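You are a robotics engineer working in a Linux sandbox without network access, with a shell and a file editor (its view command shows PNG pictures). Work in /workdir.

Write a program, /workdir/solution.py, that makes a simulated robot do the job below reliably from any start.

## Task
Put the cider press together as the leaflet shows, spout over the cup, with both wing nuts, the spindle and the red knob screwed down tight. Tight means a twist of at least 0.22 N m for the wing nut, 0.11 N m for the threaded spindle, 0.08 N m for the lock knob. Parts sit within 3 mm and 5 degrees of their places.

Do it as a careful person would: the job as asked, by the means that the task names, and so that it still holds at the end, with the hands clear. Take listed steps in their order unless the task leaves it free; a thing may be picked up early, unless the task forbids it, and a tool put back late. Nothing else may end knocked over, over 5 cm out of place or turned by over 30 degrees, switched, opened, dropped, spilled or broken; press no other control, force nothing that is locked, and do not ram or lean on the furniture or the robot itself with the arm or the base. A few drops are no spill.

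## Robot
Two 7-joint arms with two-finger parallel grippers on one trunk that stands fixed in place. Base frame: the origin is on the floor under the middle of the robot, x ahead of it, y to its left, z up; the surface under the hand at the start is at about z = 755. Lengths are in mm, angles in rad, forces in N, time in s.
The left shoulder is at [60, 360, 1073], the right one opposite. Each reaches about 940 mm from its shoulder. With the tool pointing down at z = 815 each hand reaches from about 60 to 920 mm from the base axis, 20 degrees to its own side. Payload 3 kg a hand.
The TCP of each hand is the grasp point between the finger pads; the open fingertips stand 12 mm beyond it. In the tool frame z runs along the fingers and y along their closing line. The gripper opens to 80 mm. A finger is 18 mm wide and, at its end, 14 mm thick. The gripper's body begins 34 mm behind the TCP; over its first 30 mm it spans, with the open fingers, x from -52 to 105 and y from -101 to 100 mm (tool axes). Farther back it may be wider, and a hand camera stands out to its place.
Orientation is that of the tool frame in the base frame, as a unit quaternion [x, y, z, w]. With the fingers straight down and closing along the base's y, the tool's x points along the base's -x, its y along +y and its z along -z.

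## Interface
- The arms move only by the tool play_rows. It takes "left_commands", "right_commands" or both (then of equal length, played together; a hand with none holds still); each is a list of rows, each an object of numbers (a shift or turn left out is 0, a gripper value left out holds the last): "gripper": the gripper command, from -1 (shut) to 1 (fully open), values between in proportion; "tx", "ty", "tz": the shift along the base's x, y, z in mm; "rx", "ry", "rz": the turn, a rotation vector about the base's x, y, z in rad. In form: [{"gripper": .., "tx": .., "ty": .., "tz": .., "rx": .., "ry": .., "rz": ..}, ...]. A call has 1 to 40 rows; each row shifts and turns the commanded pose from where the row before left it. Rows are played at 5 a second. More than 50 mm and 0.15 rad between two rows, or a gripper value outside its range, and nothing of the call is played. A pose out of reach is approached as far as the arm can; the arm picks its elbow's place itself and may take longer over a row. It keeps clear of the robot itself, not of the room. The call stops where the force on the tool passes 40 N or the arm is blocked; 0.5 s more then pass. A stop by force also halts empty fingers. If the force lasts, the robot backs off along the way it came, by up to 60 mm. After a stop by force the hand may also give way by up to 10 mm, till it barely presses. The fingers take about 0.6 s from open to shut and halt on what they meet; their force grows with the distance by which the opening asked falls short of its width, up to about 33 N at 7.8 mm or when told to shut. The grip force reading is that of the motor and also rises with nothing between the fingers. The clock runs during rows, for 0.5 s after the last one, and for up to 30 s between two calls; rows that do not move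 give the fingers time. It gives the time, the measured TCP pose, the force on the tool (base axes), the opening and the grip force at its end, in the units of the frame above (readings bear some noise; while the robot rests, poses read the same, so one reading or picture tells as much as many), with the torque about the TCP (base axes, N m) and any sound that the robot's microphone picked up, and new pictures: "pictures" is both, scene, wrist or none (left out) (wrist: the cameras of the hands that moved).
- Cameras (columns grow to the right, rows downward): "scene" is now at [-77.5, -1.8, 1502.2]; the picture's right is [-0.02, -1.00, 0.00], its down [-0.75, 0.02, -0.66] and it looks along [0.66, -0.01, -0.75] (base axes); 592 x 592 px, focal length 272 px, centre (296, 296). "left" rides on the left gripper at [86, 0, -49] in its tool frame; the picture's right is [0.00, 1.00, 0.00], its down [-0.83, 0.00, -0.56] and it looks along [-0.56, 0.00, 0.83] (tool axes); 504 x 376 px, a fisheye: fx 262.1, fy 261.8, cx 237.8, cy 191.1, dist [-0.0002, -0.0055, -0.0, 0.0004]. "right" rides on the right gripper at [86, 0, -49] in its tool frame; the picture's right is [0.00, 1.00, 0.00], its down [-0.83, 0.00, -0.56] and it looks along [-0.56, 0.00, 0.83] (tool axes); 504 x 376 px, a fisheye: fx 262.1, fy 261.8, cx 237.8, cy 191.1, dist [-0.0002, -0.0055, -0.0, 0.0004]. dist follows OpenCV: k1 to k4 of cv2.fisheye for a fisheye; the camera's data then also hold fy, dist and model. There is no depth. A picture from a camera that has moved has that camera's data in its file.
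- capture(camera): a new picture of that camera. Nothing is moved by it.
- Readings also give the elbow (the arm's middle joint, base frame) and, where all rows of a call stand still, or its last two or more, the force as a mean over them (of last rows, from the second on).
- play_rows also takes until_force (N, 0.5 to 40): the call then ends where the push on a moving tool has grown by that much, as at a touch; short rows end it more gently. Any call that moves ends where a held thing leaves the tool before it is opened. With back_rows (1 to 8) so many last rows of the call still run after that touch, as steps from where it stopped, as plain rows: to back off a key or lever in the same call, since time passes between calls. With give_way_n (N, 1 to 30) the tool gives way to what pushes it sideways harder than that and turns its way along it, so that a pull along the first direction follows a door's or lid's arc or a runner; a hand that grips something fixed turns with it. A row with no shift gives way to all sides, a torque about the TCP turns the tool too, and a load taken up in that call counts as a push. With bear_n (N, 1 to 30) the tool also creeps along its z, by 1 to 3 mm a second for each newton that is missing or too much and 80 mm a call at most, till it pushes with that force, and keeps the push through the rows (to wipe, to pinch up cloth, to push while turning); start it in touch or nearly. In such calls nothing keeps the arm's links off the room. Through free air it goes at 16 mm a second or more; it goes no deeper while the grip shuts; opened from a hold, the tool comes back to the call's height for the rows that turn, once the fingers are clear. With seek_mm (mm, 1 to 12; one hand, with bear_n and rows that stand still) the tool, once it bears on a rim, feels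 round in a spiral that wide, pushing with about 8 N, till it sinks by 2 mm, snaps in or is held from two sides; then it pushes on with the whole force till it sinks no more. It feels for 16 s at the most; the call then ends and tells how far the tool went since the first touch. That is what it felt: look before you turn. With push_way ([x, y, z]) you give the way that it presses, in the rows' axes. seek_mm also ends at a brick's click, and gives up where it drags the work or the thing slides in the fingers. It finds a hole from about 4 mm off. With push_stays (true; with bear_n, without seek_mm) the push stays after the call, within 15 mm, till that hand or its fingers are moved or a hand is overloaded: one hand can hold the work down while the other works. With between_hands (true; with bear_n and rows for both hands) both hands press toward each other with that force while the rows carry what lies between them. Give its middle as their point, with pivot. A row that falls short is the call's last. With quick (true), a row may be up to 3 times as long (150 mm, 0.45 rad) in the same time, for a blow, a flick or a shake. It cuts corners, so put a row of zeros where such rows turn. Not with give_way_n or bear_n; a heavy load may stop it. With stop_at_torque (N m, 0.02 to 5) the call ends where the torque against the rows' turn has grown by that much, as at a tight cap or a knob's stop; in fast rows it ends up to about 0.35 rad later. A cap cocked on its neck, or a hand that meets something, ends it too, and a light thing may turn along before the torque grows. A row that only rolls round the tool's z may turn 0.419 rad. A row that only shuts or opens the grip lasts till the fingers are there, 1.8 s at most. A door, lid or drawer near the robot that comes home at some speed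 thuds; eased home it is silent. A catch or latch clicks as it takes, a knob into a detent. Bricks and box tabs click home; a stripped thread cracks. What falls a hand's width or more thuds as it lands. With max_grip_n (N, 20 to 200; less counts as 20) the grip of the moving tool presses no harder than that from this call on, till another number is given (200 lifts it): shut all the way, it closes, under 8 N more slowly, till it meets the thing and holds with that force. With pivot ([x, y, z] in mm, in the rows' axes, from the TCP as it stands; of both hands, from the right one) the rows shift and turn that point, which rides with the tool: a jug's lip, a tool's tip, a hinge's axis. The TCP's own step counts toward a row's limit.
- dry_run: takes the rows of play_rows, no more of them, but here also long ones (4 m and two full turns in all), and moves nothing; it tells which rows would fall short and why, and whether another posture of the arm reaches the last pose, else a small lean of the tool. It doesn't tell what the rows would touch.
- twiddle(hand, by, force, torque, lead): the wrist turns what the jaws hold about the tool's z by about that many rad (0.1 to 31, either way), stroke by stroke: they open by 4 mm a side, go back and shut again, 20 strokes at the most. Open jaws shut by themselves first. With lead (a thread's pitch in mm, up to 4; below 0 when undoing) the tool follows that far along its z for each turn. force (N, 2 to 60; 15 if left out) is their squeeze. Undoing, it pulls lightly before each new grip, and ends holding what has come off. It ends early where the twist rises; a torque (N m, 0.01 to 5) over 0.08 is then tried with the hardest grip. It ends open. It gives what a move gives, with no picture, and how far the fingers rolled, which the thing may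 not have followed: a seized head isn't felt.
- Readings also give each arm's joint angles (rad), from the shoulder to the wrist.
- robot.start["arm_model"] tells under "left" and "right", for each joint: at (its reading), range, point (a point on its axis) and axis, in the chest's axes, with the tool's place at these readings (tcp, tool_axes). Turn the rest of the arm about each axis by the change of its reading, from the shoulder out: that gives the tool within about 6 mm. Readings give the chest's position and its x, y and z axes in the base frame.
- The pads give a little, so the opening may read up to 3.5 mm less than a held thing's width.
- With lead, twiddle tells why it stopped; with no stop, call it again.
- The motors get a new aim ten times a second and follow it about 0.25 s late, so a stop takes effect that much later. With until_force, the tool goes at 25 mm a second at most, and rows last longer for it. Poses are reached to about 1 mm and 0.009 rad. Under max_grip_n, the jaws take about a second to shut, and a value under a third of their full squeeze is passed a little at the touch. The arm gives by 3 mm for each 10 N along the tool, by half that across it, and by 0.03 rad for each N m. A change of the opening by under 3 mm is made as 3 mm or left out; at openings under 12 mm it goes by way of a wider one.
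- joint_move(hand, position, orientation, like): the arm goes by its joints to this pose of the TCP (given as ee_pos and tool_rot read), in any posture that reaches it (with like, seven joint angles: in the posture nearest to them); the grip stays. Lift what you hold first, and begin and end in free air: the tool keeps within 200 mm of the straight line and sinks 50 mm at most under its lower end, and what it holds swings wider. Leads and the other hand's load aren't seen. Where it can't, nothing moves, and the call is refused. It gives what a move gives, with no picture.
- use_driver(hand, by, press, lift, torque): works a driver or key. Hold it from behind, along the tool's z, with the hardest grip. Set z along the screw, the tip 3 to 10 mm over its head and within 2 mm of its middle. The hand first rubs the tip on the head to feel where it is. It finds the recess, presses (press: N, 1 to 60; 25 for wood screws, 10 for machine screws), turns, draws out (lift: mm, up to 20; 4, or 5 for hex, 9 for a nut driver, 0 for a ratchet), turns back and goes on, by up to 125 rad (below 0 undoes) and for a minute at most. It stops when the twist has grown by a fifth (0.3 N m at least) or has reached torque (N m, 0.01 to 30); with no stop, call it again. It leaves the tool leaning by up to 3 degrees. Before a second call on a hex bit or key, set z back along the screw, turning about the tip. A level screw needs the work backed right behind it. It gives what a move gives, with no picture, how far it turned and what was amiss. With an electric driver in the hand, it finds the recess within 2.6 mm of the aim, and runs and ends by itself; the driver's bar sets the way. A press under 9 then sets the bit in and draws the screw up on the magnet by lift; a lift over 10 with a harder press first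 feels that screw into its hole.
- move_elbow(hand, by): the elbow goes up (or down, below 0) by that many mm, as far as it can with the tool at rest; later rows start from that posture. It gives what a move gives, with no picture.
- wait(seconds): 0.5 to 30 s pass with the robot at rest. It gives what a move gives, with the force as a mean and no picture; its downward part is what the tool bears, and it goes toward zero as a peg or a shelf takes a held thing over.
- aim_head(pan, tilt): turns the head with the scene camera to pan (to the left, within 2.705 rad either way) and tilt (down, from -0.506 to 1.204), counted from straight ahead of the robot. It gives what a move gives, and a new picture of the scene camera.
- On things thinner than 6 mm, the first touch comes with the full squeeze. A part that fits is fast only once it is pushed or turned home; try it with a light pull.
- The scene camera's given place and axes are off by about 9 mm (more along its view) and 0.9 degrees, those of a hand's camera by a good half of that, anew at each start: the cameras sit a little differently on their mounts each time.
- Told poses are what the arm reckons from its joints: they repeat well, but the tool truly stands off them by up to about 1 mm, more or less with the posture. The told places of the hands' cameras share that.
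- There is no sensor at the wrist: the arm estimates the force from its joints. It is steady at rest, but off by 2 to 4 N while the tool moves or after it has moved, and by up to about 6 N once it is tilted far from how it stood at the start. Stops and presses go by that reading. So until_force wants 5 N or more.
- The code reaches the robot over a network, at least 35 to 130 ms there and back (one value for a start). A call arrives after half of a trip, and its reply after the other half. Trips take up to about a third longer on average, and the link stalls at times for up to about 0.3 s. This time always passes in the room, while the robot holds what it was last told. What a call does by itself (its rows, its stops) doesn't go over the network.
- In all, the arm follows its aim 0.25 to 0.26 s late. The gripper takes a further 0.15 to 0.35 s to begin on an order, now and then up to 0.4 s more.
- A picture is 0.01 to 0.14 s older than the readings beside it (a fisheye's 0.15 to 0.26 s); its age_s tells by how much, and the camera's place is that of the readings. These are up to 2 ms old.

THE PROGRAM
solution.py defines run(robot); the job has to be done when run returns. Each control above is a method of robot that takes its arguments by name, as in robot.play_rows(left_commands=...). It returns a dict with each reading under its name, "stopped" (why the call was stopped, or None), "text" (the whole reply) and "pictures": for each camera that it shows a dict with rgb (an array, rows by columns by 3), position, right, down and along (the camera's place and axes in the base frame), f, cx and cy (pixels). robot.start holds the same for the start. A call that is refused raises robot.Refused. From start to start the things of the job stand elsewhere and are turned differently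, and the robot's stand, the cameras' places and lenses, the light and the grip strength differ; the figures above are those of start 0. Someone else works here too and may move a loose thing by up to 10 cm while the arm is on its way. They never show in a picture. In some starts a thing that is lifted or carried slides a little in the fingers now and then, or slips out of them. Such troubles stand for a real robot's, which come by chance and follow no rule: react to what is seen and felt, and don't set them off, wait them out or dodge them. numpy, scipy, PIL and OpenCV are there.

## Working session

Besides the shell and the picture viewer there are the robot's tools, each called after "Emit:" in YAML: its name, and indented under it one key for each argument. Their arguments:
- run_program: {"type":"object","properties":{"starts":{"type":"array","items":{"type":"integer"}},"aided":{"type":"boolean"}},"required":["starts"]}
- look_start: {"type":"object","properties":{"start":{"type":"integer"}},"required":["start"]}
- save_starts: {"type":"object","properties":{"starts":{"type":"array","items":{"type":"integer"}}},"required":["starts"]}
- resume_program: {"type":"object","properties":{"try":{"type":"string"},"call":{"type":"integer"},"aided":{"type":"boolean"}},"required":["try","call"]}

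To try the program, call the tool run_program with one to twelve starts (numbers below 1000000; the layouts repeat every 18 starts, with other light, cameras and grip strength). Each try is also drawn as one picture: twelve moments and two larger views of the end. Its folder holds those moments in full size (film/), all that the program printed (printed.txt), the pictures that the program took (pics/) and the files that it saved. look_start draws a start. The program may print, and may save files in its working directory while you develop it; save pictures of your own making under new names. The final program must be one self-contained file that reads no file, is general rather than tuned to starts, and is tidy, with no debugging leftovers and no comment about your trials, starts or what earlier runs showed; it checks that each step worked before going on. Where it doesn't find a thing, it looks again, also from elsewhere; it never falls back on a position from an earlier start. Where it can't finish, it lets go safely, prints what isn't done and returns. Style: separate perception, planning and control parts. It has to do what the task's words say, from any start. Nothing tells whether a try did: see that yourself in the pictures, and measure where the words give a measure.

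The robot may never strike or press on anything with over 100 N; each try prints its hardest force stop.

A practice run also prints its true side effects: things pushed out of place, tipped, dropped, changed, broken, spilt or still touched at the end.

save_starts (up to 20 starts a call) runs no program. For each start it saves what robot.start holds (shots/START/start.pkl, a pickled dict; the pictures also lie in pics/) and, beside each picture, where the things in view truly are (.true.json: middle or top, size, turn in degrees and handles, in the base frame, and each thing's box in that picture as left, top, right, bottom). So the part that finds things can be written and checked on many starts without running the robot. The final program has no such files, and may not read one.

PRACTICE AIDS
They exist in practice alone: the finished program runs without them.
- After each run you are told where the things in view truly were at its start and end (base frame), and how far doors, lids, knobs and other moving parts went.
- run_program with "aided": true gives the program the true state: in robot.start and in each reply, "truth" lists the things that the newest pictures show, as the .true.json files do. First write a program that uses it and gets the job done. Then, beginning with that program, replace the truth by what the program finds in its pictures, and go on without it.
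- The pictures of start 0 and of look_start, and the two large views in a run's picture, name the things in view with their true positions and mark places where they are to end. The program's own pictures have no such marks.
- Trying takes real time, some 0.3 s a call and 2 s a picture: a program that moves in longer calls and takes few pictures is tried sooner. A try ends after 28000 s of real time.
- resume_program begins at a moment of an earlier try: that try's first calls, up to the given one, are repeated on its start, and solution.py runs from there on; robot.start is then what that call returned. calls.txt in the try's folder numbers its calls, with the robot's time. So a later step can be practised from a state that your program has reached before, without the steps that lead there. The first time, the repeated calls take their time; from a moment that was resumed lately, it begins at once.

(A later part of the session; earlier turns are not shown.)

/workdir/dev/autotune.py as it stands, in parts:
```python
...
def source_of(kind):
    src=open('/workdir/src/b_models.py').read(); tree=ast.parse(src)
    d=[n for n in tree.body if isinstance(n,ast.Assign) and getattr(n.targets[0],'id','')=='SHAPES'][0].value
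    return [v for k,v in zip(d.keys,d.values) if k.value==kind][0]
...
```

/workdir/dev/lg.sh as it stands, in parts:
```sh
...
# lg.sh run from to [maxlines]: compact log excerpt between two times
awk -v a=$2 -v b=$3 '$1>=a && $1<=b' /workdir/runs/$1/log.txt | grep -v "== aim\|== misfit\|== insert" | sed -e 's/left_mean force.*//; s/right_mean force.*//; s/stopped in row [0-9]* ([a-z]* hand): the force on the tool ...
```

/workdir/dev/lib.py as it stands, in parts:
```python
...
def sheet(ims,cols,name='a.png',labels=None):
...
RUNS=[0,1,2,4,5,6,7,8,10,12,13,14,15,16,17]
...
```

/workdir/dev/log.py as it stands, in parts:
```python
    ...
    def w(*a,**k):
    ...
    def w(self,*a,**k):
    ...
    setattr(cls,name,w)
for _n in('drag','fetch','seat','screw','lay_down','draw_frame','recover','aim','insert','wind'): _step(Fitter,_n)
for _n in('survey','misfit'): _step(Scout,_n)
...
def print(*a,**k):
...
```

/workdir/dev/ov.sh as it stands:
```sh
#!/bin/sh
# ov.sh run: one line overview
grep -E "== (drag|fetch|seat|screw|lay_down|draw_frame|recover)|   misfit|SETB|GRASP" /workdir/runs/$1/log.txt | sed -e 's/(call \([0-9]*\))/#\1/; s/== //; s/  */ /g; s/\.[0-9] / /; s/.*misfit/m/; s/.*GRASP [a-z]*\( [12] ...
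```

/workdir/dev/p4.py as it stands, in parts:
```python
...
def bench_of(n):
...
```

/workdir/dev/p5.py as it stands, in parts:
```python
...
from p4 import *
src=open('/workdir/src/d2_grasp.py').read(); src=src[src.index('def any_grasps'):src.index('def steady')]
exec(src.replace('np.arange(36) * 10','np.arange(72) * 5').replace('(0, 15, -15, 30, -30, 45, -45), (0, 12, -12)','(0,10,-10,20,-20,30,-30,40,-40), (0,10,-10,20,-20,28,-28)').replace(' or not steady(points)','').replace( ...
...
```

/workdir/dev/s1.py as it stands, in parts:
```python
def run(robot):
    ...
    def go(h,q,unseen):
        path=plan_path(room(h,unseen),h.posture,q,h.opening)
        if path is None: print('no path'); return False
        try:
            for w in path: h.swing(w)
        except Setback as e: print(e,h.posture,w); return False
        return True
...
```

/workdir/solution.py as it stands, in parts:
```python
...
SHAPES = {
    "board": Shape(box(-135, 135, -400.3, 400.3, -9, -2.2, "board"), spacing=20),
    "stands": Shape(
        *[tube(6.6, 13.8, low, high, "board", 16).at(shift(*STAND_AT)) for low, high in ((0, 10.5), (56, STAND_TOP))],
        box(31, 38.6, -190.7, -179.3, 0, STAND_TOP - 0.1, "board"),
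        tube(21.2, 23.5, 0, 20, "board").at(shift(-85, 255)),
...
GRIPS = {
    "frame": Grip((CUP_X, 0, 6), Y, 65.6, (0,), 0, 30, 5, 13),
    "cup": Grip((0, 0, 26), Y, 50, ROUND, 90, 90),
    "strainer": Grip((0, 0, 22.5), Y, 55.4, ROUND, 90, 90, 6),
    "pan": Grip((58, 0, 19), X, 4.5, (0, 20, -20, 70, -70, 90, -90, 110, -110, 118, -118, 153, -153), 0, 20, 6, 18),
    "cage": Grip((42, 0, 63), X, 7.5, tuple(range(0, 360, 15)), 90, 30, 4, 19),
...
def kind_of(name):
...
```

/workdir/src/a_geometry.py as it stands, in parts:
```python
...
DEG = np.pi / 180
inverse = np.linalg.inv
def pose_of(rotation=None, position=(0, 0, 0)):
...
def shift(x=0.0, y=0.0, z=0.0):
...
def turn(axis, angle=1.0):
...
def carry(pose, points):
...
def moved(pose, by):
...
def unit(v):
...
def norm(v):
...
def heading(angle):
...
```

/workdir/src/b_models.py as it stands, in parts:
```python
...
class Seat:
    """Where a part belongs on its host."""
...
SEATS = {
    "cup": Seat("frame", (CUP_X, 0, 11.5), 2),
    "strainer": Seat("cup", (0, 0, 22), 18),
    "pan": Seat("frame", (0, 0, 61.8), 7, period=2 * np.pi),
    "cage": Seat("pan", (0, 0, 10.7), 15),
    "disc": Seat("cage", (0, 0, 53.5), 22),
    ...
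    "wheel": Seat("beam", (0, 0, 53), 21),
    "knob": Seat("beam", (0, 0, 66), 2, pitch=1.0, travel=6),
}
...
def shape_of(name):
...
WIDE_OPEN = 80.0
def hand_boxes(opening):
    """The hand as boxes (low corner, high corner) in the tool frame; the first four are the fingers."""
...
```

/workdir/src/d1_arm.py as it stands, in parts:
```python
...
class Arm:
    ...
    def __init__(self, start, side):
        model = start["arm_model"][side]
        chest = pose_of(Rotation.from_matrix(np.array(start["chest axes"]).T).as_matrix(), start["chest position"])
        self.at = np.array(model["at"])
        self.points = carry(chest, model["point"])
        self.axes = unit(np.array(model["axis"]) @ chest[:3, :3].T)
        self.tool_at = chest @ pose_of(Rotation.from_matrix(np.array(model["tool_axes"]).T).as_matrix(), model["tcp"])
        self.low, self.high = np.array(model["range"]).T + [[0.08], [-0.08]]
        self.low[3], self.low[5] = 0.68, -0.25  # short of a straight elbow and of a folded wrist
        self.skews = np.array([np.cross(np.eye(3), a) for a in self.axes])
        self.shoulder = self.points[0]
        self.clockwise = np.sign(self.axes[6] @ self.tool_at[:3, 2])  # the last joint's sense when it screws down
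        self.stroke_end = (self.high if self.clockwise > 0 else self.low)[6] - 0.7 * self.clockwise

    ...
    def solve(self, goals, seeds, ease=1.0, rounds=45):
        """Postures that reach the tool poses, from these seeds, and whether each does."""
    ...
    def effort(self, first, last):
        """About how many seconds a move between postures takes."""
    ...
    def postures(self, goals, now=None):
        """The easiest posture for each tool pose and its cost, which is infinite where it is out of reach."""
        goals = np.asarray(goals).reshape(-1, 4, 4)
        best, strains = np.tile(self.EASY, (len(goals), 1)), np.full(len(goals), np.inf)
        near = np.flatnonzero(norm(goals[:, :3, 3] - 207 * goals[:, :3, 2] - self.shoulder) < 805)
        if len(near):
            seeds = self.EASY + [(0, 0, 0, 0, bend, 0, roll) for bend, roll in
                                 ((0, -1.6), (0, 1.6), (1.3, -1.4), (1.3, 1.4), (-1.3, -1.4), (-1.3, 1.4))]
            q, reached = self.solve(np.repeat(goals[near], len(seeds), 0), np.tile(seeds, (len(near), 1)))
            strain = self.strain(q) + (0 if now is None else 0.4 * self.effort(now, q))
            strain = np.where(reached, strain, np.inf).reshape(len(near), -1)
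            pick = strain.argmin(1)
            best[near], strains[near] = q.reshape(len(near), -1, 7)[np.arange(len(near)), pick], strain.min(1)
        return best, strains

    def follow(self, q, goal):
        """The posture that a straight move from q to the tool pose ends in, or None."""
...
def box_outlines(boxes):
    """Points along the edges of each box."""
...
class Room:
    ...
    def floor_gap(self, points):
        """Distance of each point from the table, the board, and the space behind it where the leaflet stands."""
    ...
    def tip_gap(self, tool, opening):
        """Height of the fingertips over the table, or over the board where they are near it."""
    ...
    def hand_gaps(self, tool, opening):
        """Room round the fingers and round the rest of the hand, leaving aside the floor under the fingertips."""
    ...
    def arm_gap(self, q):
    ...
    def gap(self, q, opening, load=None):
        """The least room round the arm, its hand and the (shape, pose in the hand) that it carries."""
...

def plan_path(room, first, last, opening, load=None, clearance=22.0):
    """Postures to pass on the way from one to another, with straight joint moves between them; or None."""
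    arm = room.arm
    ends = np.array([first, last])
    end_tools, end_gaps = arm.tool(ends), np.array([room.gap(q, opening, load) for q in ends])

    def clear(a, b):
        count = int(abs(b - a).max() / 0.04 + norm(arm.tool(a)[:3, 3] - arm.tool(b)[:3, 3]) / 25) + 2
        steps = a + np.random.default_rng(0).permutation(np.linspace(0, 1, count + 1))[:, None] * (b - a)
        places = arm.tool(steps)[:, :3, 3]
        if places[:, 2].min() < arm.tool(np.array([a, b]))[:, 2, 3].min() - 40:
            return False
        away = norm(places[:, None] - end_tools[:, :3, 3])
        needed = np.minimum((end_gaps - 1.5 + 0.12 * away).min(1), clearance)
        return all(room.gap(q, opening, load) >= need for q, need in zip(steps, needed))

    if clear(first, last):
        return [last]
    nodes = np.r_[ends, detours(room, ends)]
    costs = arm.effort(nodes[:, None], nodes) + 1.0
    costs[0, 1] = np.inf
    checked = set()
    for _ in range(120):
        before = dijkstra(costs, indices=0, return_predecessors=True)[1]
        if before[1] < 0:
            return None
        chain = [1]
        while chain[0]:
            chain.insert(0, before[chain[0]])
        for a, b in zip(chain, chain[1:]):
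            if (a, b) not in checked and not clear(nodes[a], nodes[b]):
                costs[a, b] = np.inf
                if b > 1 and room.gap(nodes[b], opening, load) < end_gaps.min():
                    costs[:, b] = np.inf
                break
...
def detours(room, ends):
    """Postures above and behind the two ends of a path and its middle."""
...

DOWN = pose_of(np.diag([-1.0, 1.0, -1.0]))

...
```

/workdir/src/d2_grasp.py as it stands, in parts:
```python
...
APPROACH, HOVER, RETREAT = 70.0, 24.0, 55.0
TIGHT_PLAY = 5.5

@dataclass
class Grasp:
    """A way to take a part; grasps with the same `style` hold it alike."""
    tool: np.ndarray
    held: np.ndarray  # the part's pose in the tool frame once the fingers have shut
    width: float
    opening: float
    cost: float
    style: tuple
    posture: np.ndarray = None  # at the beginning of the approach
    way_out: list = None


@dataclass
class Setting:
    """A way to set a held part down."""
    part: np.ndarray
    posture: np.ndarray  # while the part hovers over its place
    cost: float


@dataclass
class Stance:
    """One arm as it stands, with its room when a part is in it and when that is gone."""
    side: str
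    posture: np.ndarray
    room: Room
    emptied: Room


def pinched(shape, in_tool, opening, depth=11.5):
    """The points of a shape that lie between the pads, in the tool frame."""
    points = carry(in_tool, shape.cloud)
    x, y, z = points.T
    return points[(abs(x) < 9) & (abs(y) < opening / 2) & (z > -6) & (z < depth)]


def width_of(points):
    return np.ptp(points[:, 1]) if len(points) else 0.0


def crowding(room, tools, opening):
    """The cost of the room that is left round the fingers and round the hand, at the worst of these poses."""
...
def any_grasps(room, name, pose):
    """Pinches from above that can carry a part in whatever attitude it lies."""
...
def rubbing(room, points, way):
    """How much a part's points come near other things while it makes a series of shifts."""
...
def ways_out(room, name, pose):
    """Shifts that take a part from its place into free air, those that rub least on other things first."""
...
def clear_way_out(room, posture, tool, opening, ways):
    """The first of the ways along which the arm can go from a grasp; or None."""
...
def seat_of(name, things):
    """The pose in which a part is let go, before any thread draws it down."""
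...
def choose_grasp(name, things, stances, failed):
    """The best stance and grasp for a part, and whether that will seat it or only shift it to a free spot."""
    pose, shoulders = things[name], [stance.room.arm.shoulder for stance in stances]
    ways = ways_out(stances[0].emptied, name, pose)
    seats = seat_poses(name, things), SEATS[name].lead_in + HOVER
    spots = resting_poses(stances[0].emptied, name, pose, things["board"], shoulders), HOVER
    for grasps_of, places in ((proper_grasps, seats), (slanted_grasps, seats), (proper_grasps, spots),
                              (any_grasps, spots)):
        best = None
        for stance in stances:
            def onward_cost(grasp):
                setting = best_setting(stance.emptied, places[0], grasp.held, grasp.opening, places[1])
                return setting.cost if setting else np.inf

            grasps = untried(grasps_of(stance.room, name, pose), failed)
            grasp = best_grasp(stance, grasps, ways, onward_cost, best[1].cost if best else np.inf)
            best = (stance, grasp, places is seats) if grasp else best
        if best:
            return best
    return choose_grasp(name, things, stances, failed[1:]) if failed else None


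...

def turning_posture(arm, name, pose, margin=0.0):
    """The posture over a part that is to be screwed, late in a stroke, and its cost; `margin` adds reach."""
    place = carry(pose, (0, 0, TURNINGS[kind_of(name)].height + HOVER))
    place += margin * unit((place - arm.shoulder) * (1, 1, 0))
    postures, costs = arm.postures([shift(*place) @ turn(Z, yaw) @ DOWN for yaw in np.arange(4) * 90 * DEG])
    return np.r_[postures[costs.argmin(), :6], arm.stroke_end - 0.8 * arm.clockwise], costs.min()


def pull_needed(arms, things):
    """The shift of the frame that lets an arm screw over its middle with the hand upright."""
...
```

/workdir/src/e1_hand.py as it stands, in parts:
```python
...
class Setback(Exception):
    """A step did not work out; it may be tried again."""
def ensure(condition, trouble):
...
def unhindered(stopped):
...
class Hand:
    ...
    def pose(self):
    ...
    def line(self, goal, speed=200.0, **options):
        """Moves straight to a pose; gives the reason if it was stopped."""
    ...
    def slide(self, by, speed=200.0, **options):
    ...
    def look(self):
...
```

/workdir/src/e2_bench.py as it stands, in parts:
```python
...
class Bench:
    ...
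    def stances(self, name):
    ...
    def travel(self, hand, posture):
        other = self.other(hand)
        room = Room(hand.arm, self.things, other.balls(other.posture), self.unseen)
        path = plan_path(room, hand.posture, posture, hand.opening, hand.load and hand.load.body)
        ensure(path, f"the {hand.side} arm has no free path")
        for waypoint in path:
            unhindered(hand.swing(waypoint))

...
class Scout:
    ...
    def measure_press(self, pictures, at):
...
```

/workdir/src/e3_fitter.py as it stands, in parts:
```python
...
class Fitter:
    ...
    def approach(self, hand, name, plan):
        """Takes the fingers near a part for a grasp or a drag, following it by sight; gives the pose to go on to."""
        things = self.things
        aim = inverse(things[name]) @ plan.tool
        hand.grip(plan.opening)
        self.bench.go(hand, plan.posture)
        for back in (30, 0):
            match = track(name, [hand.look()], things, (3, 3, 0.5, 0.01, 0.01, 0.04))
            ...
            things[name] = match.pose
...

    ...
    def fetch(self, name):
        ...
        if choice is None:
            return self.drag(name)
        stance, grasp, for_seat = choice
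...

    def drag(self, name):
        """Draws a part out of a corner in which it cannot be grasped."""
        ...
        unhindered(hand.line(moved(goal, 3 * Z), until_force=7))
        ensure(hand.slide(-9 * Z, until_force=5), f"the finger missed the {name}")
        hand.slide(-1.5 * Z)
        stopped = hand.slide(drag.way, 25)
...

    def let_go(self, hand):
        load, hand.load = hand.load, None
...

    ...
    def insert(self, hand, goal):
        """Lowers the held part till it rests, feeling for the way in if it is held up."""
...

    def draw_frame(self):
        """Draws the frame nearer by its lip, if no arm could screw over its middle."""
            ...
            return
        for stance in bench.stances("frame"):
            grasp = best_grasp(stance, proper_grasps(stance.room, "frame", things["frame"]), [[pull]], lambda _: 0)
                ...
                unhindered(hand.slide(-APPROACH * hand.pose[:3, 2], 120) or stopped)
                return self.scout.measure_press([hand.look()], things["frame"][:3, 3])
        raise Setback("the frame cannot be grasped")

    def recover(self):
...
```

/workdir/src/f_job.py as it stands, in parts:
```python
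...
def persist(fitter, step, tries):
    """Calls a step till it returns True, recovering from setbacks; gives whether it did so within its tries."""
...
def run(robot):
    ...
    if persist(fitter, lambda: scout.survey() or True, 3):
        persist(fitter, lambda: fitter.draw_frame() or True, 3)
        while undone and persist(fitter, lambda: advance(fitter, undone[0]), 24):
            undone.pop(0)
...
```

View /workdir/runs/030_start11/film.png

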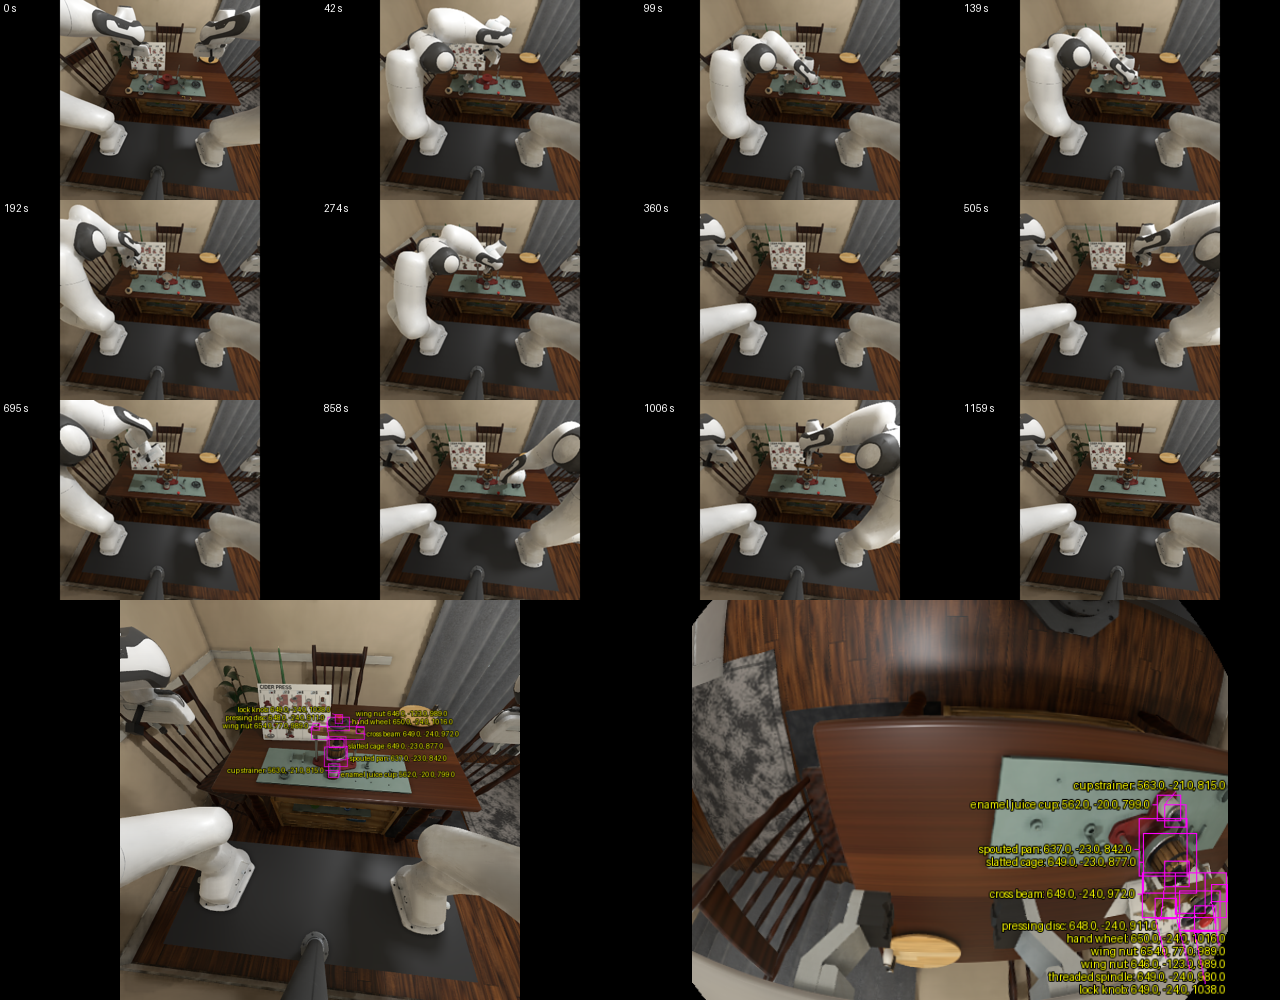

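```bash
cd /workdir && grep -n "no free path" runs/027_start16/log.txt | head -1; L=$(grep -n "no free path" runs/027_start16/log.txt | head -1 | cut -d: -f1); sed -n "$((L-16)),$((L+6))p" runs/027_start16/log.txt | sed -e 's/left_mean force.*//; s/  */ /g' | cut -c1-170; cat dev/p6.py
```

```text
121: 228.0 SETBACK the right arm has no free path
 211.3 #96 join r -> [ 709.7 -185.1 881.9] F[-2.1 -0.2 -0.9] Tz0.28 o80.1 q7=1.00
 212.3 [28] track nut 2 p[21] [ 735.5 -173.7 777.4] y56.9 t0.0 c1.3 e0.57 s0.8 err[ 1.5 -0.7 -0.6] tilt0 0.0s
 213.4 #99 play r [ 23.9 -11. -30.1] -> [ 733.8 -196.2 851.6] F[-3.2 -0.4 -0.5] Tz0.03 o80.1 q7=1.02
 214.5 [29] track nut 2 p[22] [ 735.5 -173.3 777.5] y56.3 t0.0 c1.0 e0.42 s0.7 err[ 1.5 -0.3 -0.5] tilt0 0.0s
 216.3 #102 play r [ 17.9 -8.2 -19.3] R [-0.4 0.2 -0.9] until_force -> [ 751.7 -205.4 831.9] F[-1.9 -0.4 -1.9] Tz0.25 o80.1 q7=1.01
 217.3 #103 play r [ 0. 0. -9.] until_force -> [ 751.6 -204.5 823.1] F[-2.6 0. -1. ] Tz0.16 o80.1 q7=1.03
 217.3 SETBACK the finger missed the nut 2
 217.3 == recover (call 103)
 218.1 #104 play r -> [ 751.5 -204.5 823.1] F[-2.7 0.2 -0.9] Tz0.17 o80.1 q7=1.03 
 219.1 #105 play r [-13.2 6.4 16.4] -> [ 737.9 -198.2 839.2] F[-1.6 -0.3 -1.9] Tz0.11 o80.1 q7=1.04
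 220.0 #106 play r [-13.2 6.4 16.4] -> [ 724.9 -192. 854.9] F[-2.2 -0.7 -1.5] Tz0.22 o80.1 q7=1.04
 221.0 #107 play r [-13.2 6.4 16.4] -> [ 711.5 -185.4 871.5] F[-3.2 -0.8 -1.7] Tz0.06 o80.1 q7=1.03
 221.0 == fetch nut 2 (call 107)
 223.0 #108 join r -> [ 622.9 -208.7 1044.7] F[-2.5 -1.8 -1.3] Tz0.36 o80.1 q7=0.69
 225.2 #109 join r -> [ 777.2 -243.9 1044.6] F[-0.9 -1.1 1.5] Tz0.15 o80.1 q7=0.69
 226.9 #110 join r -> [ 755.1 -185.6 870.2] F[ 0.6 -0.8 -0.3] Tz0.25 o80.1 q7=0.65
 228.0 SETBACK the right arm has no free path
 228.0 == recover (call 112)
 229.0 #113 play r -> [ 755.3 -185.2 869.8] F[ 0.2 -0.9 -0.9] Tz0.21 o80.1 q7=0.65 
 229.0 == fetch nut 2 (call 113)
 229.9 #114 join r -> [ 755.3 -185.2 869.8] F[ 0.3 -0.8 -0.8] Tz0.21 o80.1 q7=0.65
 231.0 SETBACK the right arm has no free path
 231.0 == recover (call 116)
import sys; sys.path.insert(0,'/workdir/dev')
from p4 import *
for n,name in eval(sys.argv[1]):
    b=bench_of(n); T=b.things; T.update(pickle.load(open(f'/workdir/tmp/close{n}.pkl','rb'))[0])
    for stage in('start','late'):
        if stage=='late':
            for k in SEATS:
                if k==name: break
                T[k]=seat_of(k,T)@shift(0,0,-SEATS[k].travel)
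        t0=time.time(); S=stances(b,name); c=choose_grasp(name,T,S,[]); print(n,name,stage,c and (c[0].side,c[2],np.round(c[1].style,1),round(c[1].cost,1),c[1].width,np.round(c[1].way_out).tolist()),'%.0fs'%(time.time()-t0))
        if not c:
          for st in S:
            t0=time.time(); d=plan_drag(st,name,T[name]); print('  ',st.side,d and (d.opening,d.way.round(),d.tool[:3,2].round(2),d.tool[:3,1].round(2),round(d.cost,1),np.round(st.emptied.hand_gaps(d.tool,d.opening))),'%.0fs'%(time.time()-t0),flush=True)
```

```bash
cd /workdir && python3 - <<'E'
def sub(p,a,b):
    s=open(p).read(); assert a in s,(p,a); open(p,'w').write(s.replace(a,b))
def between(p,a,b,new):
    s=open(p).read(); i=s.index(a); j=s.index(b,i); open(p,'w').write(s[:i]+new+s[j:])
sub('src/b_models.py','"knob": Seat("beam", (0, 0, 66), 2, pitch=1.0, travel=6)','"knob": Seat("beam", (0, 0, 65.4), 2, pitch=1.25, travel=7.4)')
# ---- paths
p='src/d1_arm.py'
sub(p,'''        self.shoulder = self.points[0]
''','''        self.shoulder = self.points[0]
        self.shunned = []  # postures to which no path was found
''')
sub(p,'''            strain = np.where(reached''','''            strain += sum(30 * (abs(q - posture).max(1) < 0.3) for posture in self.shunned)
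            strain = np.where(reached''')
between(p,'def plan_path(','    def clear(a, b):','''def plan_path(room, first, last, opening, load=None):
    """Postures to pass on the way from one to another, with straight joint moves between them; or None."""
    ends = np.array([first, last])
    path = search_path(room, ends, detours(room, ends), opening, load, 22)
    if path is None:
        exits = [way_to_free_air(room, q, opening, load) for q in ends]
        vias = np.concatenate([*exits, detours(room, ends), detours(room, np.array([way[-1] for way in exits]))])
        path = search_path(room, ends, vias, opening, load, 13) or search_path(room, ends, vias, opening, load, 6)
    return path


def search_path(room, ends, vias, opening, load, clearance):
    """The quickest path by way of some of the vias that keeps the clearance, but for near its ends; or None."""
    arm = room.arm
    end_tools, end_gaps = arm.tool(ends), np.array([room.gap(q, opening, load) for q in ends])

''')
sub(p,'''    if clear(first, last):
        return [last]
    nodes = np.r_[ends, detours(room, ends)]
    costs = arm.effort(nodes[:, None], nodes) + 1.0
    costs[0, 1] = np.inf
    checked = set()
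    for _ in range(120):
''','''    nodes = np.r_[ends, vias]
    costs = arm.effort(nodes[:, None], nodes) + 1.0
    checked = set()
    for _ in range(6 * len(nodes)):
''')
sub(p,'''DOWN = pose_of(''','''def way_to_free_air(room, q, opening, load):
    """Postures, a short step apart, that lead upward from one by way of the most room."""
    steps = 30 * unit(np.array([step for step in itertools.product((-1, 0, 1), (-1, 0, 1), (0, 1)) if any(step)]))
    way = [q]
    for _ in range(8):
        tools = np.array([moved(room.arm.tool(way[-1]), step) for step in steps])
        found, reached = room.arm.solve(tools, [way[-1]] * len(steps), ease=0, rounds=15)
        gaps = [min(room.gap(q, opening, load), room.gap((q + way[-1]) / 2, opening, load) + 5) for q in found]
        way.append(found[np.argmax(gaps + 0.2 * steps[:, 2] - 100 * ~reached)])
    return way[1:]


DOWN = pose_of(''')
# ---- nudge
p='src/d2_grasp.py'
sub(p,"    return choose_grasp(name, things, stances, failed[1:]) if failed else None\n","    return None\n")
between(p,'@dataclass\nclass Drag:','def turning_posture(','''@dataclass
class Nudge:
    """A way to push a part out of a corner with one finger of the open hand."""
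    tool: np.ndarray
    opening: float
    way: np.ndarray
    posture: np.ndarray  # at the beginning of the approach
    cost: float


def nudge_ways(room, points):
    """Level shifts that take a part's points away from tall things, with their costs, cheapest first."""
    tall = cKDTree(room.cloud[room.cloud[:, 2] > room.floor + 45, :2])
    ways = np.array([length * heading(yaw) for length in (22, 36, 52) for yaw in np.arange(24) * 15 * DEG])
    here, there = (np.minimum(tall.query((points.mean(0) + by)[..., :2])[0], 70) for by in (0, ways))
    costs = 0.3 * (here - there) + [20 * rubbing(room, points, [way]) + 5 * (room.floor_gap(points + way).min() < -2)
                                    for way in ways]
    return [(ways[k], costs[k]) for k in np.argsort(costs)[:16] if there[k] > here + 5]


def pushing_poses(points, way):
    """Poses of the open hand with its lower fingertip just behind a part's points, with their costs."""
    lane = shift(*points.mean(0)[:2], points[:, 2].min()) @ turn(Z, np.arctan2(way[1], way[0]))
    points = carry(inverse(lane), points)
    tip = box_outlines(hand_boxes(WIDE_OPEN)[:1])
    for yaw, lean, slant, flip in itertools.product((0, 70, 90, 110, 180, 250, 270, 290), range(-30, 31, 10),
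                                                    (3, 14, 25), (0, 1)):
        tool = turn(Z, yaw * DEG) @ DOWN @ turn(X, slant * DEG) @ turn(Y, lean * DEG)
        corners = carry(tool, tip)
        corners = corners[corners[:, 2] < corners[:, 2].min() + 14]
        for aside in (0, 5, -5, 10, -10):
            rear = points[abs(points[:, 1] - aside) < 12, 0].min()
            at = rear - 2.5 - corners[:, 0].max(), aside - corners[:, 1].mean(), 2 - corners[:, 2].min()
            yield lane @ moved(tool, at) @ turn(Z, flip * np.pi), 8 * (1 + tool[2, 2]) + 0.04 * aside ** 2


def plan_nudge(stance, name, pose):
    """The cheapest nudge for a part that no grasp can reach; or None."""
    room, arm, points = stance.room, stance.room.arm, carry(pose, shape_of(name).cloud)
    options = [(tool, way, cost + way_cost) for way, way_cost in nudge_ways(stance.emptied, points)
               for tool, cost in pushing_poses(points, way)]
    best = None
    for tool, way, cost in sorted(options, key=lambda option: option[2]):
        bound, back = best.cost if best else np.inf, -APPROACH * tool[:3, 2]
        if cost + 3 > bound:
            break
        cost += crowding(room, [moved(tool, share * back) for share in (0, 0.15, 0.35, 0.65, 1)], WIDE_OPEN)
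        if cost >= bound:
            continue
        (posture,), (strain,) = arm.postures(moved(tool, back), stance.posture)
        down = arm.follow(posture, tool) if cost + strain < bound else None
        if down is not None and clear_way_out(stance.emptied, down, tool, WIDE_OPEN, [[way / 2, way / 2, back]]):
            best = Nudge(tool, WIDE_OPEN, way, posture, cost + strain)
    return best


''')
p='src/e3_fitter.py'
sub(p,'for a grasp or a drag','for a grasp or a nudge')
sub(p,'return self.drag(name)','return self.nudge(name)')
between(p,'    def drag(self','    def let_go(','''    def nudge(self, name):
        """Pushes a part out of a corner in which it cannot be grasped."""
        self.failed.clear()
        for stance in self.bench.stances(name):
            nudge = plan_nudge(stance, name, self.things[name])
            if nudge:
                hand = self.bench.hands[stance.side]
                goal = self.approach(hand, name, nudge)
                hand.line(goal, until_force=7)
                ensure(norm((goal - hand.pose)[:3, 3]) < 3.5, f"the finger met something on the way to the {name}")
                hand.slide(nudge.way, until_force=12)
                self.things[name] = moved(self.things[name], (hand.pose - goal)[:3, 3] * (1, 1, 0))
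                hand.slide(-3 * unit(nudge.way))
                return unhindered(hand.slide(-APPROACH * hand.pose[:3, 2], 120))
        raise Setback(f"the {name} cannot be grasped as it lies")

''')
between(p,'    def draw_frame(','        for stance in bench.stances("frame")','''    def draw_frame(self, place):
        """Draws the frame toward a place by its lip; gives whether it was there already."""
        bench, things = self.bench, self.things
        pull = (place - things["frame"][:3, 3]) * (1, 1, 0)
        if norm(pull) < 7:
            return True
''')
sub(p,'''                return self.scout.measure_press([hand.look()], things["frame"][:3, 3])
''','''                self.scout.measure_press([hand.look()], things["frame"][:3, 3])
                return False
''')
p='src/e2_bench.py'
sub(p,'''        ensure(path, f"the {hand.side} arm has no free path")
''','''        if path is None:
            hand.arm.shunned.append(posture)
            raise Setback(f"the {hand.side} arm has no free path")
''')
p='src/f_job.py'
sub(p,'''        persist(fitter, lambda: fitter.draw_frame() or True, 3)
''','''        place = bench.things["frame"][:3, 3] + pull_needed([hand.arm for hand in bench.hands.values()], bench.things)
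        persist(fitter, lambda: fitter.draw_frame(place), 3)
''')
sub('dev/log.py',"('drag','fetch'","('nudge','fetch'")
sub('dev/ov.sh',"drag|","nudge|")
E
cat > dev/p6.py <<'E'
import sys; sys.path.insert(0,'/workdir/dev')
from p4 import *
for n,name in eval(sys.argv[1]):
    b=bench_of(n); T=b.things; T.update(pickle.load(open(f'/workdir/tmp/close{n}.pkl','rb'))[0])
    T['frame']=moved(T['frame'],pull_needed([h.arm for h in b.hands.values()],T))
    for k in SEATS:
        if k==name: break
        T[k]=seat_of(k,T)@shift(0,0,-SEATS[k].travel)
    for it in range(3):
        t0=time.time(); S=stances(b,name); c=choose_grasp(name,T,S,[]); print(n,name,T[name][:3,3].round(),c and (c[0].side,c[2],np.round(c[1].style,1),round(c[1].cost,1),c[1].width,np.round(c[1].way_out).tolist()),'%.0fs'%(time.time()-t0))
        if c: break
        for st in S:
            t0=time.time(); d=plan_nudge(st,name,T[name]); print('  ',st.side,d and (d.way.round(),d.tool[:3,3].round(),d.tool[:3,2].round(2),d.tool[:3,1].round(2),round(d.cost,1),np.round(st.room.hand_gaps(d.tool,d.opening))),'%.0fs'%(time.time()-t0),flush=True)
            if d: T[name]=moved(T[name],d.way*.93); break
        else: break
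E
timeout 250 python3 dev/p6.py "[(16,'nut 2')]" & timeout 250 python3 dev/p6.py "[(13,'nut 2')]"; wait
```

```text
13 nut 2 [ 766. -132.  776.] None 4s
   right None 35s
16 nut 2 [ 744. -176.  775.] None 4s
   right None 43s
   left None 41s
   left None 45s
```

```bash
cd /workdir && cat > tmp/d2.py <<'E'
import sys; sys.path.insert(0,'/workdir/dev')
from p4 import *
from collections import Counter
n=int(sys.argv[1]); name='nut 2'
b=bench_of(n); T=b.things; T.update(pickle.load(open(f'/workdir/tmp/close{n}.pkl','rb'))[0])
T['frame']=moved(T['frame'],pull_needed([h.arm for h in b.hands.values()],T))
for stage in ('early','late'):
  if stage=='late':
    for k in SEATS:
        if k==name: break
        T[k]=seat_of(k,T)@shift(0,0,-SEATS[k].travel)
  st=stances(b,name)[0]; room=st.room; arm=room.arm; points=carry(T[name],shape_of(name).cloud)
  ways=nudge_ways(st.emptied,points); print(stage,points.mean(0),T['frame'][:3,3],[(w[:2].round().tolist(),round(c,1)) for w,c in ways])
  C=Counter(); seen_=set()
  for way,c in ways:
    key=tuple(unit(way).round(2))
    if key in seen_: continue
    seen_.add(key)
    for tool,cost in pushing_poses(points,way):
        f,h=room.hand_gaps(tool,80); back=-APPROACH*tool[:3,2]
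        if f<1: C['finger']+=1; continue
        if h<4: C['hand']+=1; continue
        if room.tip_gap(tool,80)<0: C['tip']+=1; continue
        if not np.isfinite(crowding(room,[moved(tool,s*back) for s in(.15,.35,.65,1)],80)): C['appr']+=1; continue
        (q,),(s,)=arm.postures(moved(tool,back))
        if not np.isfinite(s): C['ik']+=1; continue
        d=arm.follow(q,tool)
        if d is None: C['follow']+=1; continue
        if room.arm_gap(d)<10: C['arm']+=1; continue
        ok=clear_way_out(st.emptied,d,tool,80,[[way/2,way/2,back]]); C['ok' if ok else 'sweep']+=1
  print(C)
E
timeout 250 python3 tmp/d2.py 13 > tmp/o13 & timeout 250 python3 tmp/d2.py 16; wait; cat tmp/o13
```

```text
early [ 752.31 -175.19  774.58] [733.74 -29.12 765.95] [([45.0, 26.0], np.float64(-11.6)), ([31.0, 18.0], np.float64(-9.1)), ([50.0, 13.0], np.float64(-9.1)), ([37.0, 37.0], np.float64(-8.8)), ([35.0, 9.0], np.float64(-7.9)), ([25.0, 25.0], np.float64(-6.5)), ([36.0, 0.0], np.float64(-6.3)), ([16.0, 16.0], np.float64(-5.7)), ([19.0, 11.0], np.float64(-5.6)), ([52.0, 0.0], np.float64(-5.3)), ([50.0, -13.0], np.float64(-5.3)), ([45.0, -26.0], np.float64(-5.1)), ([35.0, -9.0], np.float64(-4.6)), ([21.0, 6.0], np.float64(-4.5)), ([37.0, -37.0], np.float64(-4.1)), ([22.0, 0.0], np.float64(-3.3))]
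Counter({'finger': 8596, 'hand': 3162, 'sweep': 1, 'appr': 1})
late [ 752.31 -175.19  774.58] [733.74 -29.12 765.95] [([52.0, 0.0], np.float64(-10.5)), ([50.0, 13.0], np.float64(-9.6)), ([50.0, -13.0], np.float64(-8.6)), ([45.0, 26.0], np.float64(-7.7)), ([45.0, -26.0], np.float64(-6.7)), ([36.0, 0.0], np.float64(-6.3)), ([35.0, 9.0], np.float64(-5.5)), ([37.0, 37.0], np.float64(-4.7)), ([35.0, -9.0], np.float64(-4.6)), ([37.0, -37.0], np.float64(-4.2)), ([31.0, 18.0], np.float64(-3.7)), ([22.0, 0.0], np.float64(-3.3)), ([31.0, -18.0], np.float64(-2.7)), ([21.0, 6.0], np.float64(-2.6)), ([21.0, -6.0], np.float64(-1.9)), ([25.0, 25.0], np.float64(-1.8))]
Counter({'finger': 7818, 'hand': 3940, 'sweep': 1, 'appr': 1})
early [ 773.66 -131.59  775.58] [750.24  28.88 766.57] [([16.0, 16.0], np.float64(-6.4)), ([11.0, 19.0], np.float64(-5.8)), ([19.0, 11.0], np.float64(-5.8)), ([21.0, 6.0], np.float64(-5.1)), ([26.0, 45.0], np.float64(-4.8)), ([18.0, 31.0], np.float64(-4.5)), ([25.0, 25.0], np.float64(-4.5)), ([37.0, 37.0], np.float64(-4.4)), ([6.0, 21.0], np.float64(-4.4)), ([22.0, 0.0], np.float64(-3.7)), ([31.0, 18.0], np.float64(-3.6)), ([13.0, -50.0], np.float64(-3.6)), ([0.0, 22.0], np.float64(-3.1)), ([19.0, -11.0], np.float64(-2.6)), ([-11.0, 19.0], np.float64(-2.5)), ([16.0, -16.0], np.float64(-2.4))]
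Counter({'finger': 15444, 'hand': 2827, 'ik': 106, 'sweep': 79, 'arm': 13, 'ok': 9, 'appr': 2})
late [ 773.66 -131.59  775.58] [750.24  28.88 766.57] [([50.0, -13.0], np.float64(-12.7)), ([52.0, 0.0], np.float64(-12.5)), ([45.0, -26.0], np.float64(-11.3)), ([50.0, 13.0], np.float64(-10.1)), ([37.0, -37.0], np.float64(-9.0)), ([36.0, 0.0], np.float64(-8.7)), ([35.0, -9.0], np.float64(-8.5)), ([45.0, 26.0], np.float64(-7.4)), ([31.0, -18.0], np.float64(-7.2)), ([35.0, 9.0], np.float64(-6.7)), ([26.0, -45.0], np.float64(-6.4)), ([22.0, 0.0], np.float64(-5.6)), ([25.0, -25.0], np.float64(-5.5)), ([21.0, -6.0], np.float64(-4.8)), ([21.0, 6.0], np.float64(-4.5)), ([37.0, 37.0], np.float64(-4.4))]
Counter({'finger': 10304, 'hand': 3124, 'ik': 8, 'appr': 4})
```

```bash
cd /workdir && python3 - <<'E'
old=open('runs/030_start11/solution.py').read()
def cut(s,a,b): i=s.index(a); return s[i:s.index(b,i)]
def sub(p,a,b):
    s=open(p).read(); assert a in s,(p,a); open(p,'w').write(s.replace(a,b))
def between(p,a,b,new):
    s=open(p).read(); i=s.index(a); j=s.index(b,i); open(p,'w').write(s[:i]+new+s[j:])
between('src/d2_grasp.py','@dataclass\nclass Nudge:','def turning_posture(',cut(old,'@dataclass\nclass Drag:','def turning_posture('))
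p='src/e3_fitter.py'
between(p,'    def nudge(self','    def let_go(',cut(old,'    def drag(self','    def let_go('))
sub(p,'for a grasp or a nudge','for a grasp or a drag'); sub(p,'self.nudge(name)','self.drag(name)')
sub(p,'''it cannot be grasped."""
''','''it cannot be grasped."""
        self.failed.clear()
''')
sub(p,'hand.slide(-9 * Z, until_force=5)','hand.slide(-18 * Z, until_force=6)')
sub(p,'hand.slide(-1.5 * Z)','hand.slide(-2 * Z)')
sub('dev/log.py',"('nudge','fetch'","('drag','fetch'"); sub('dev/ov.sh',"nudge|","drag|")
E
cat > tmp/d3.py <<'E'
import sys; sys.path.insert(0,'/workdir/dev')
from p4 import *
for n in RUNS:
    T=pickle.load(open(f'/workdir/tmp/close{n}.pkl','rb'))[0]; posts=carry(T['frame'],[(0,100,0),(0,-100,0)])
    d={k:norm((posts-carry(T[k],GRIPS[kind_of(k)].contact))[:,:2]).min() for k in SEATS if k in T}
    b=bench_of(n); F=cKDTree(carry(T['frame'],SHAPES['frame'].cloud)[:,:2])
    g={k:F.query(carry(T[k],shape_of(k).cloud)[:,:2])[0].min() for k in SEATS if k in T}
    print(n,T['frame'][:2,3].round(),pull_needed([h.arm for h in b.hands.values()],T)[:2].round(),{k:round(v) for k,v in d.items() if v<100},{k:(round(v),carry(inverse(T['frame'])@T[k],shape_of(k).middle)[:2].round().tolist()) for k,v in g.items() if v<30 and k!='pan'})
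E
python3 tmp/d3.py
cat > tmp/d4.py <<'E'
import sys; sys.path.insert(0,'/workdir/dev')
from p4 import *
n=int(sys.argv[1]); name='nut 2'
for L,a in ((40,0),(40,15),(40,30),(30,30),(40,-15)):
    b=bench_of(n); T=b.things; T.update(pickle.load(open(f'/workdir/tmp/close{n}.pkl','rb'))[0])
    T['frame']=moved(T['frame'],L*heading(np.pi-a*DEG))
    need=pull_needed([h.arm for h in b.hands.values()],T)
    for k in SEATS:
        if k==name: break
        T[k]=seat_of(k,T)@shift(0,0,-SEATS[k].travel)
    t0=time.time(); S=stances(b,name); c=choose_grasp(name,T,S,[]); print(n,L,a,need,c and (c[0].side,c[2],np.round(c[1].style,1),round(c[1].cost,1),round(c[1].width),np.round(c[0].room.hand_gaps(c[1].tool,c[1].opening),1),np.round(c[1].way_out).tolist()),'%.0fs'%(time.time()-t0))
E
timeout 250 python3 tmp/d4.py 13 > tmp/o13 & timeout 250 python3 tmp/d4.py 16; wait; cat tmp/o13
```

```text
0 [451. -19.] [0. 0.] {'knob': 93} {}
1 [ 699. -120.] [0. 0.] {} {}
2 [801. -21.] [-42. -19.] {'spindle': 86} {}
4 [ 751. -121.] [0. 0.] {'spindle': 78} {}
5 [802.  30.] [-42.  19.] {} {}
6 [ 752. -119.] [0. 0.] {'nut 1': 80, 'spindle': 43} {'spindle': (0, [-22.0, -158.0])}
7 [701. -19.] [0. 0.] {} {}
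8 [700. -67.] [0. 0.] {} {}
10 [800.  80.] [-37.  14.] {} {}
12 [750.  30.] [0. 0.] {} {}
13 [750.  29.] [0. 0.] {'nut 2': 67, 'spindle': 86} {'nut 2': (22, [26.0, -160.0])}
14 [700. -69.] [0. 0.] {'spindle': 87} {'spindle': (0, [18.0, -166.0])}
15 [700. -21.] [0. 0.] {'spindle': 99} {'spindle': (2, [-56.0, -156.0])}
16 [752. -20.] [-18.  -9.] {'nut 2': 55} {'nut 2': (13, [3.0, -155.0])}
17 [651.  79.] [0. 0.] {'spindle': 64} {'spindle': (10, [13.0, -181.0])}
16 40 0 [0. 0. 0.] None 4s
16 40 15 [0. 0. 0.] None 4s
16 40 30 [0. 0. 0.] None 3s
16 30 30 [0. 0. 0.] None 3s
16 40 -15 [0. 0. 0.] None 3s
13 40 0 [0. 0. 0.] None 5s
13 40 15 [0. 0. 0.] None 4s
13 40 30 [0. 0. 0.] ('right', False, array([ 5.6, 19.2, 15. ,  0. ]), np.float64(12.6), 11, array([5.5, 6.6]), [[0.0, 0.0, 73.0]]) 4s
13 30 30 [0. 0. 0.] None 4s
13 40 -15 [0. 0. 0.] None 4s
```

```bash
cd /workdir && cat > tmp/d5.py <<'E'
import sys; sys.path.insert(0,'/workdir/dev')
import p4,lib
from p4 import *
from collections import Counter
n=int(sys.argv[1]); name='nut 2'
def slim(opening):
    y = opening / 2
    return np.array([
        [(-9, y, -7), (9, y + 14, 12)], [(-9, -y - 14, -7), (9, -y, 12)],
        [(-10.5, y + 5, -34), (10.5, y + 25, -7)], [(-10.5, -y - 25, -34), (10.5, -y - 5, -7)],
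        [(-20, -102, -50), (20, 102, -34)], [(-24, -102, -66), (24, 102, -50)], [(-32, -102, -130), (32, 102, -66)],
        [(-52, -19, -92), (-24, 19, -48)], [(72, -15, -76), (106, 15, -39)], [(24, -6, -92), (76, 6, -56)],
        [(-46, -46, -200), (46, 46, -90)]], float)
lib.hand_boxes=slim
for stage in ('early','late'):
  for L,a in ((0,0),(40,0),(40,30)):
    b=bench_of(n); T=b.things; T.update(pickle.load(open(f'/workdir/tmp/close{n}.pkl','rb'))[0])
    T['frame']=moved(T['frame'],L*heading(np.pi-a*DEG))
    for k in SEATS:
        if k==name or stage=='early': break
        T[k]=seat_of(k,T)@shift(0,0,-SEATS[k].travel)
    S=stances(b,name); st=S[0]; room=st.room; arm=room.arm; C=Counter(); ways=ways_out(st.emptied,name,T[name]); best=0
    for g in any_grasps(room,name,T[name]):
        o=g.width+TIGHT_PLAY; f,h=room.hand_gaps(g.tool,o)
        if f<1: C['finger']+=1; continue
        best=max(best,h)
        if h<4: C['hand']+=1; continue
        if not np.isfinite(crowding(room,[g.tool@shift(0,0,-k) for k in(0,9,20,45,70)],o)): C['appr']+=1; continue
        (q,),(s,)=arm.postures(g.tool@shift(0,0,-70))
        d=arm.follow(q,g.tool) if np.isfinite(s) else None
        if d is None: C['ik']+=1; continue
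        if room.arm_gap(d)<10: C['arm']+=1; continue
        C['ok' if clear_way_out(st.emptied,d,g.tool,g.width,ways) else 'out']+=1
    print(n,stage,L,a,dict(C),round(best,1),flush=True)
E
timeout 280 python3 tmp/d5.py 13 > tmp/o13 & timeout 280 python3 tmp/d5.py 16; wait; cat tmp/o13
```

```text
16 early 0 0 {'finger': 290, 'hand': 27, 'ik': 1} 6.2
16 early 40 0 {'finger': 272, 'hand': 45, 'ik': 1} 6.2
16 early 40 30 {'finger': 272, 'hand': 44, 'arm': 1, 'ik': 1} 6.2
16 late 0 0 {'finger': 290, 'hand': 26, 'ik': 2} 15.7
16 late 40 0 {'finger': 272, 'hand': 44, 'ik': 2} 15.7
16 late 40 30 {'finger': 272, 'hand': 44, 'ik': 2} 15.7
13 early 0 0 {'hand': 78, 'finger': 422, 'ik': 16} 10.2
13 early 40 0 {'hand': 66, 'ik': 26, 'finger': 422, 'arm': 2} 10.2
13 early 40 30 {'hand': 66, 'ik': 26, 'finger': 422, 'arm': 2} 10.2
13 late 0 0 {'hand': 234, 'ik': 41, 'finger': 238, 'arm': 3} 20.7
13 late 40 0 {'hand': 190, 'ik': 82, 'finger': 236, 'arm': 7, 'appr': 1} 21.1
13 late 40 30 {'hand': 186, 'ik': 86, 'finger': 236, 'arm': 6, 'ok': 2} 21.1
```

```bash
cd /workdir && sed -i 's/^lib.hand_boxes=slim/lib.hand_boxes=slim; lib.steady=lambda p:True/; s/C\[.ok. if clear_way_out(st.emptied,d,g.tool,g.width,ways) else .out.\]+=1/ok=clear_way_out(st.emptied,d,g.tool,g.width,ways); C["ok" if ok else "out"]+=1; ok and L and stage=="late" and C["ok"]<4 and print("    ",np.round(g.style,1),round(g.width),round(f,1),round(h,1),round(float(s),1))/' tmp/d5.py; timeout 280 python3 tmp/d5.py 13 > tmp/o13 & timeout 280 python3 tmp/d5.py 16; wait; cat tmp/o13
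```

```text
16 early 0 0 {'finger': 1788, 'hand': 465, 'arm': 4, 'ik': 1} 6.2
16 early 40 0 {'finger': 1664, 'hand': 589, 'arm': 4, 'ik': 1} 6.2
16 early 40 30 {'finger': 1664, 'hand': 584, 'ik': 2, 'arm': 8} 6.2
16 late 0 0 {'finger': 1768, 'hand': 483, 'arm': 4, 'ik': 3} 15.7
16 late 40 0 {'finger': 1622, 'hand': 628, 'ik': 4, 'arm': 4} 15.7
16 late 40 30 {'finger': 1622, 'hand': 625, 'ik': 7, 'arm': 4} 15.7
13 early 0 0 {'hand': 165, 'finger': 2060, 'ik': 27, 'appr': 2} 13.3
13 early 40 0 {'hand': 155, 'ik': 39, 'finger': 2056, 'arm': 3, 'appr': 1} 13.3
13 early 40 30 {'hand': 156, 'ik': 37, 'finger': 2056, 'arm': 3, 'appr': 2} 13.3
13 late 0 0 {'hand': 817, 'ik': 65, 'finger': 1368, 'arm': 4} 22.5
13 late 40 0 {'hand': 744, 'ik': 150, 'finger': 1348, 'arm': 8, 'appr': 4} 22.5
     [  2.5 -19.2 -15.    0. ] 11 2.7 6.5 0.9
     [ 5.6 19.2 15.   0. ] 11 2.7 9.0 1.0
13 late 40 30 {'hand': 733, 'ik': 149, 'finger': 1348, 'arm': 9, 'appr': 13, 'ok': 2} 22.5
```

```bash
cd /workdir && cat > tmp/d6.py <<'E'
import sys; sys.path.insert(0,'/workdir/dev')
from p4 import *
ims=[]
for n in (13,16):
    b=bench_of(n); T=b.things; T.update(pickle.load(open(f'/workdir/tmp/close{n}.pkl','rb'))[0])
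    for k in SEATS:
        if k=='nut 2': break
        T[k]=seat_of(k,T)@shift(0,0,-SEATS[k].travel)
    im=np.full((660,660,3),255,np.uint8); s=3
    P=np.concatenate([carry(inverse(T['board'])@p,shape_of(k).cloud) for k,p in T.items() if k!='board']); P=P[np.argsort(P[:,2])]
    for x,y,z in P:
        c=(0,160,0) if z<20 else (255,0,0) if z<70 else (0,0,255) if z<189 else (200,200,200)
        cv2.circle(im,(int(330+(x-35)*s),int(330-(y+150)*s)),1,c,-1)
    for g in range(-100,101,20): cv2.line(im,(330+g*s,655),(330+g*s,660),(0,0,0)); cv2.line(im,(0,330+g*s),(5,330+g*s),(0,0,0))
    ims.append(im)
sheet(ims,2)
E
python3 tmp/d6.py
```

```text
(no output)
```

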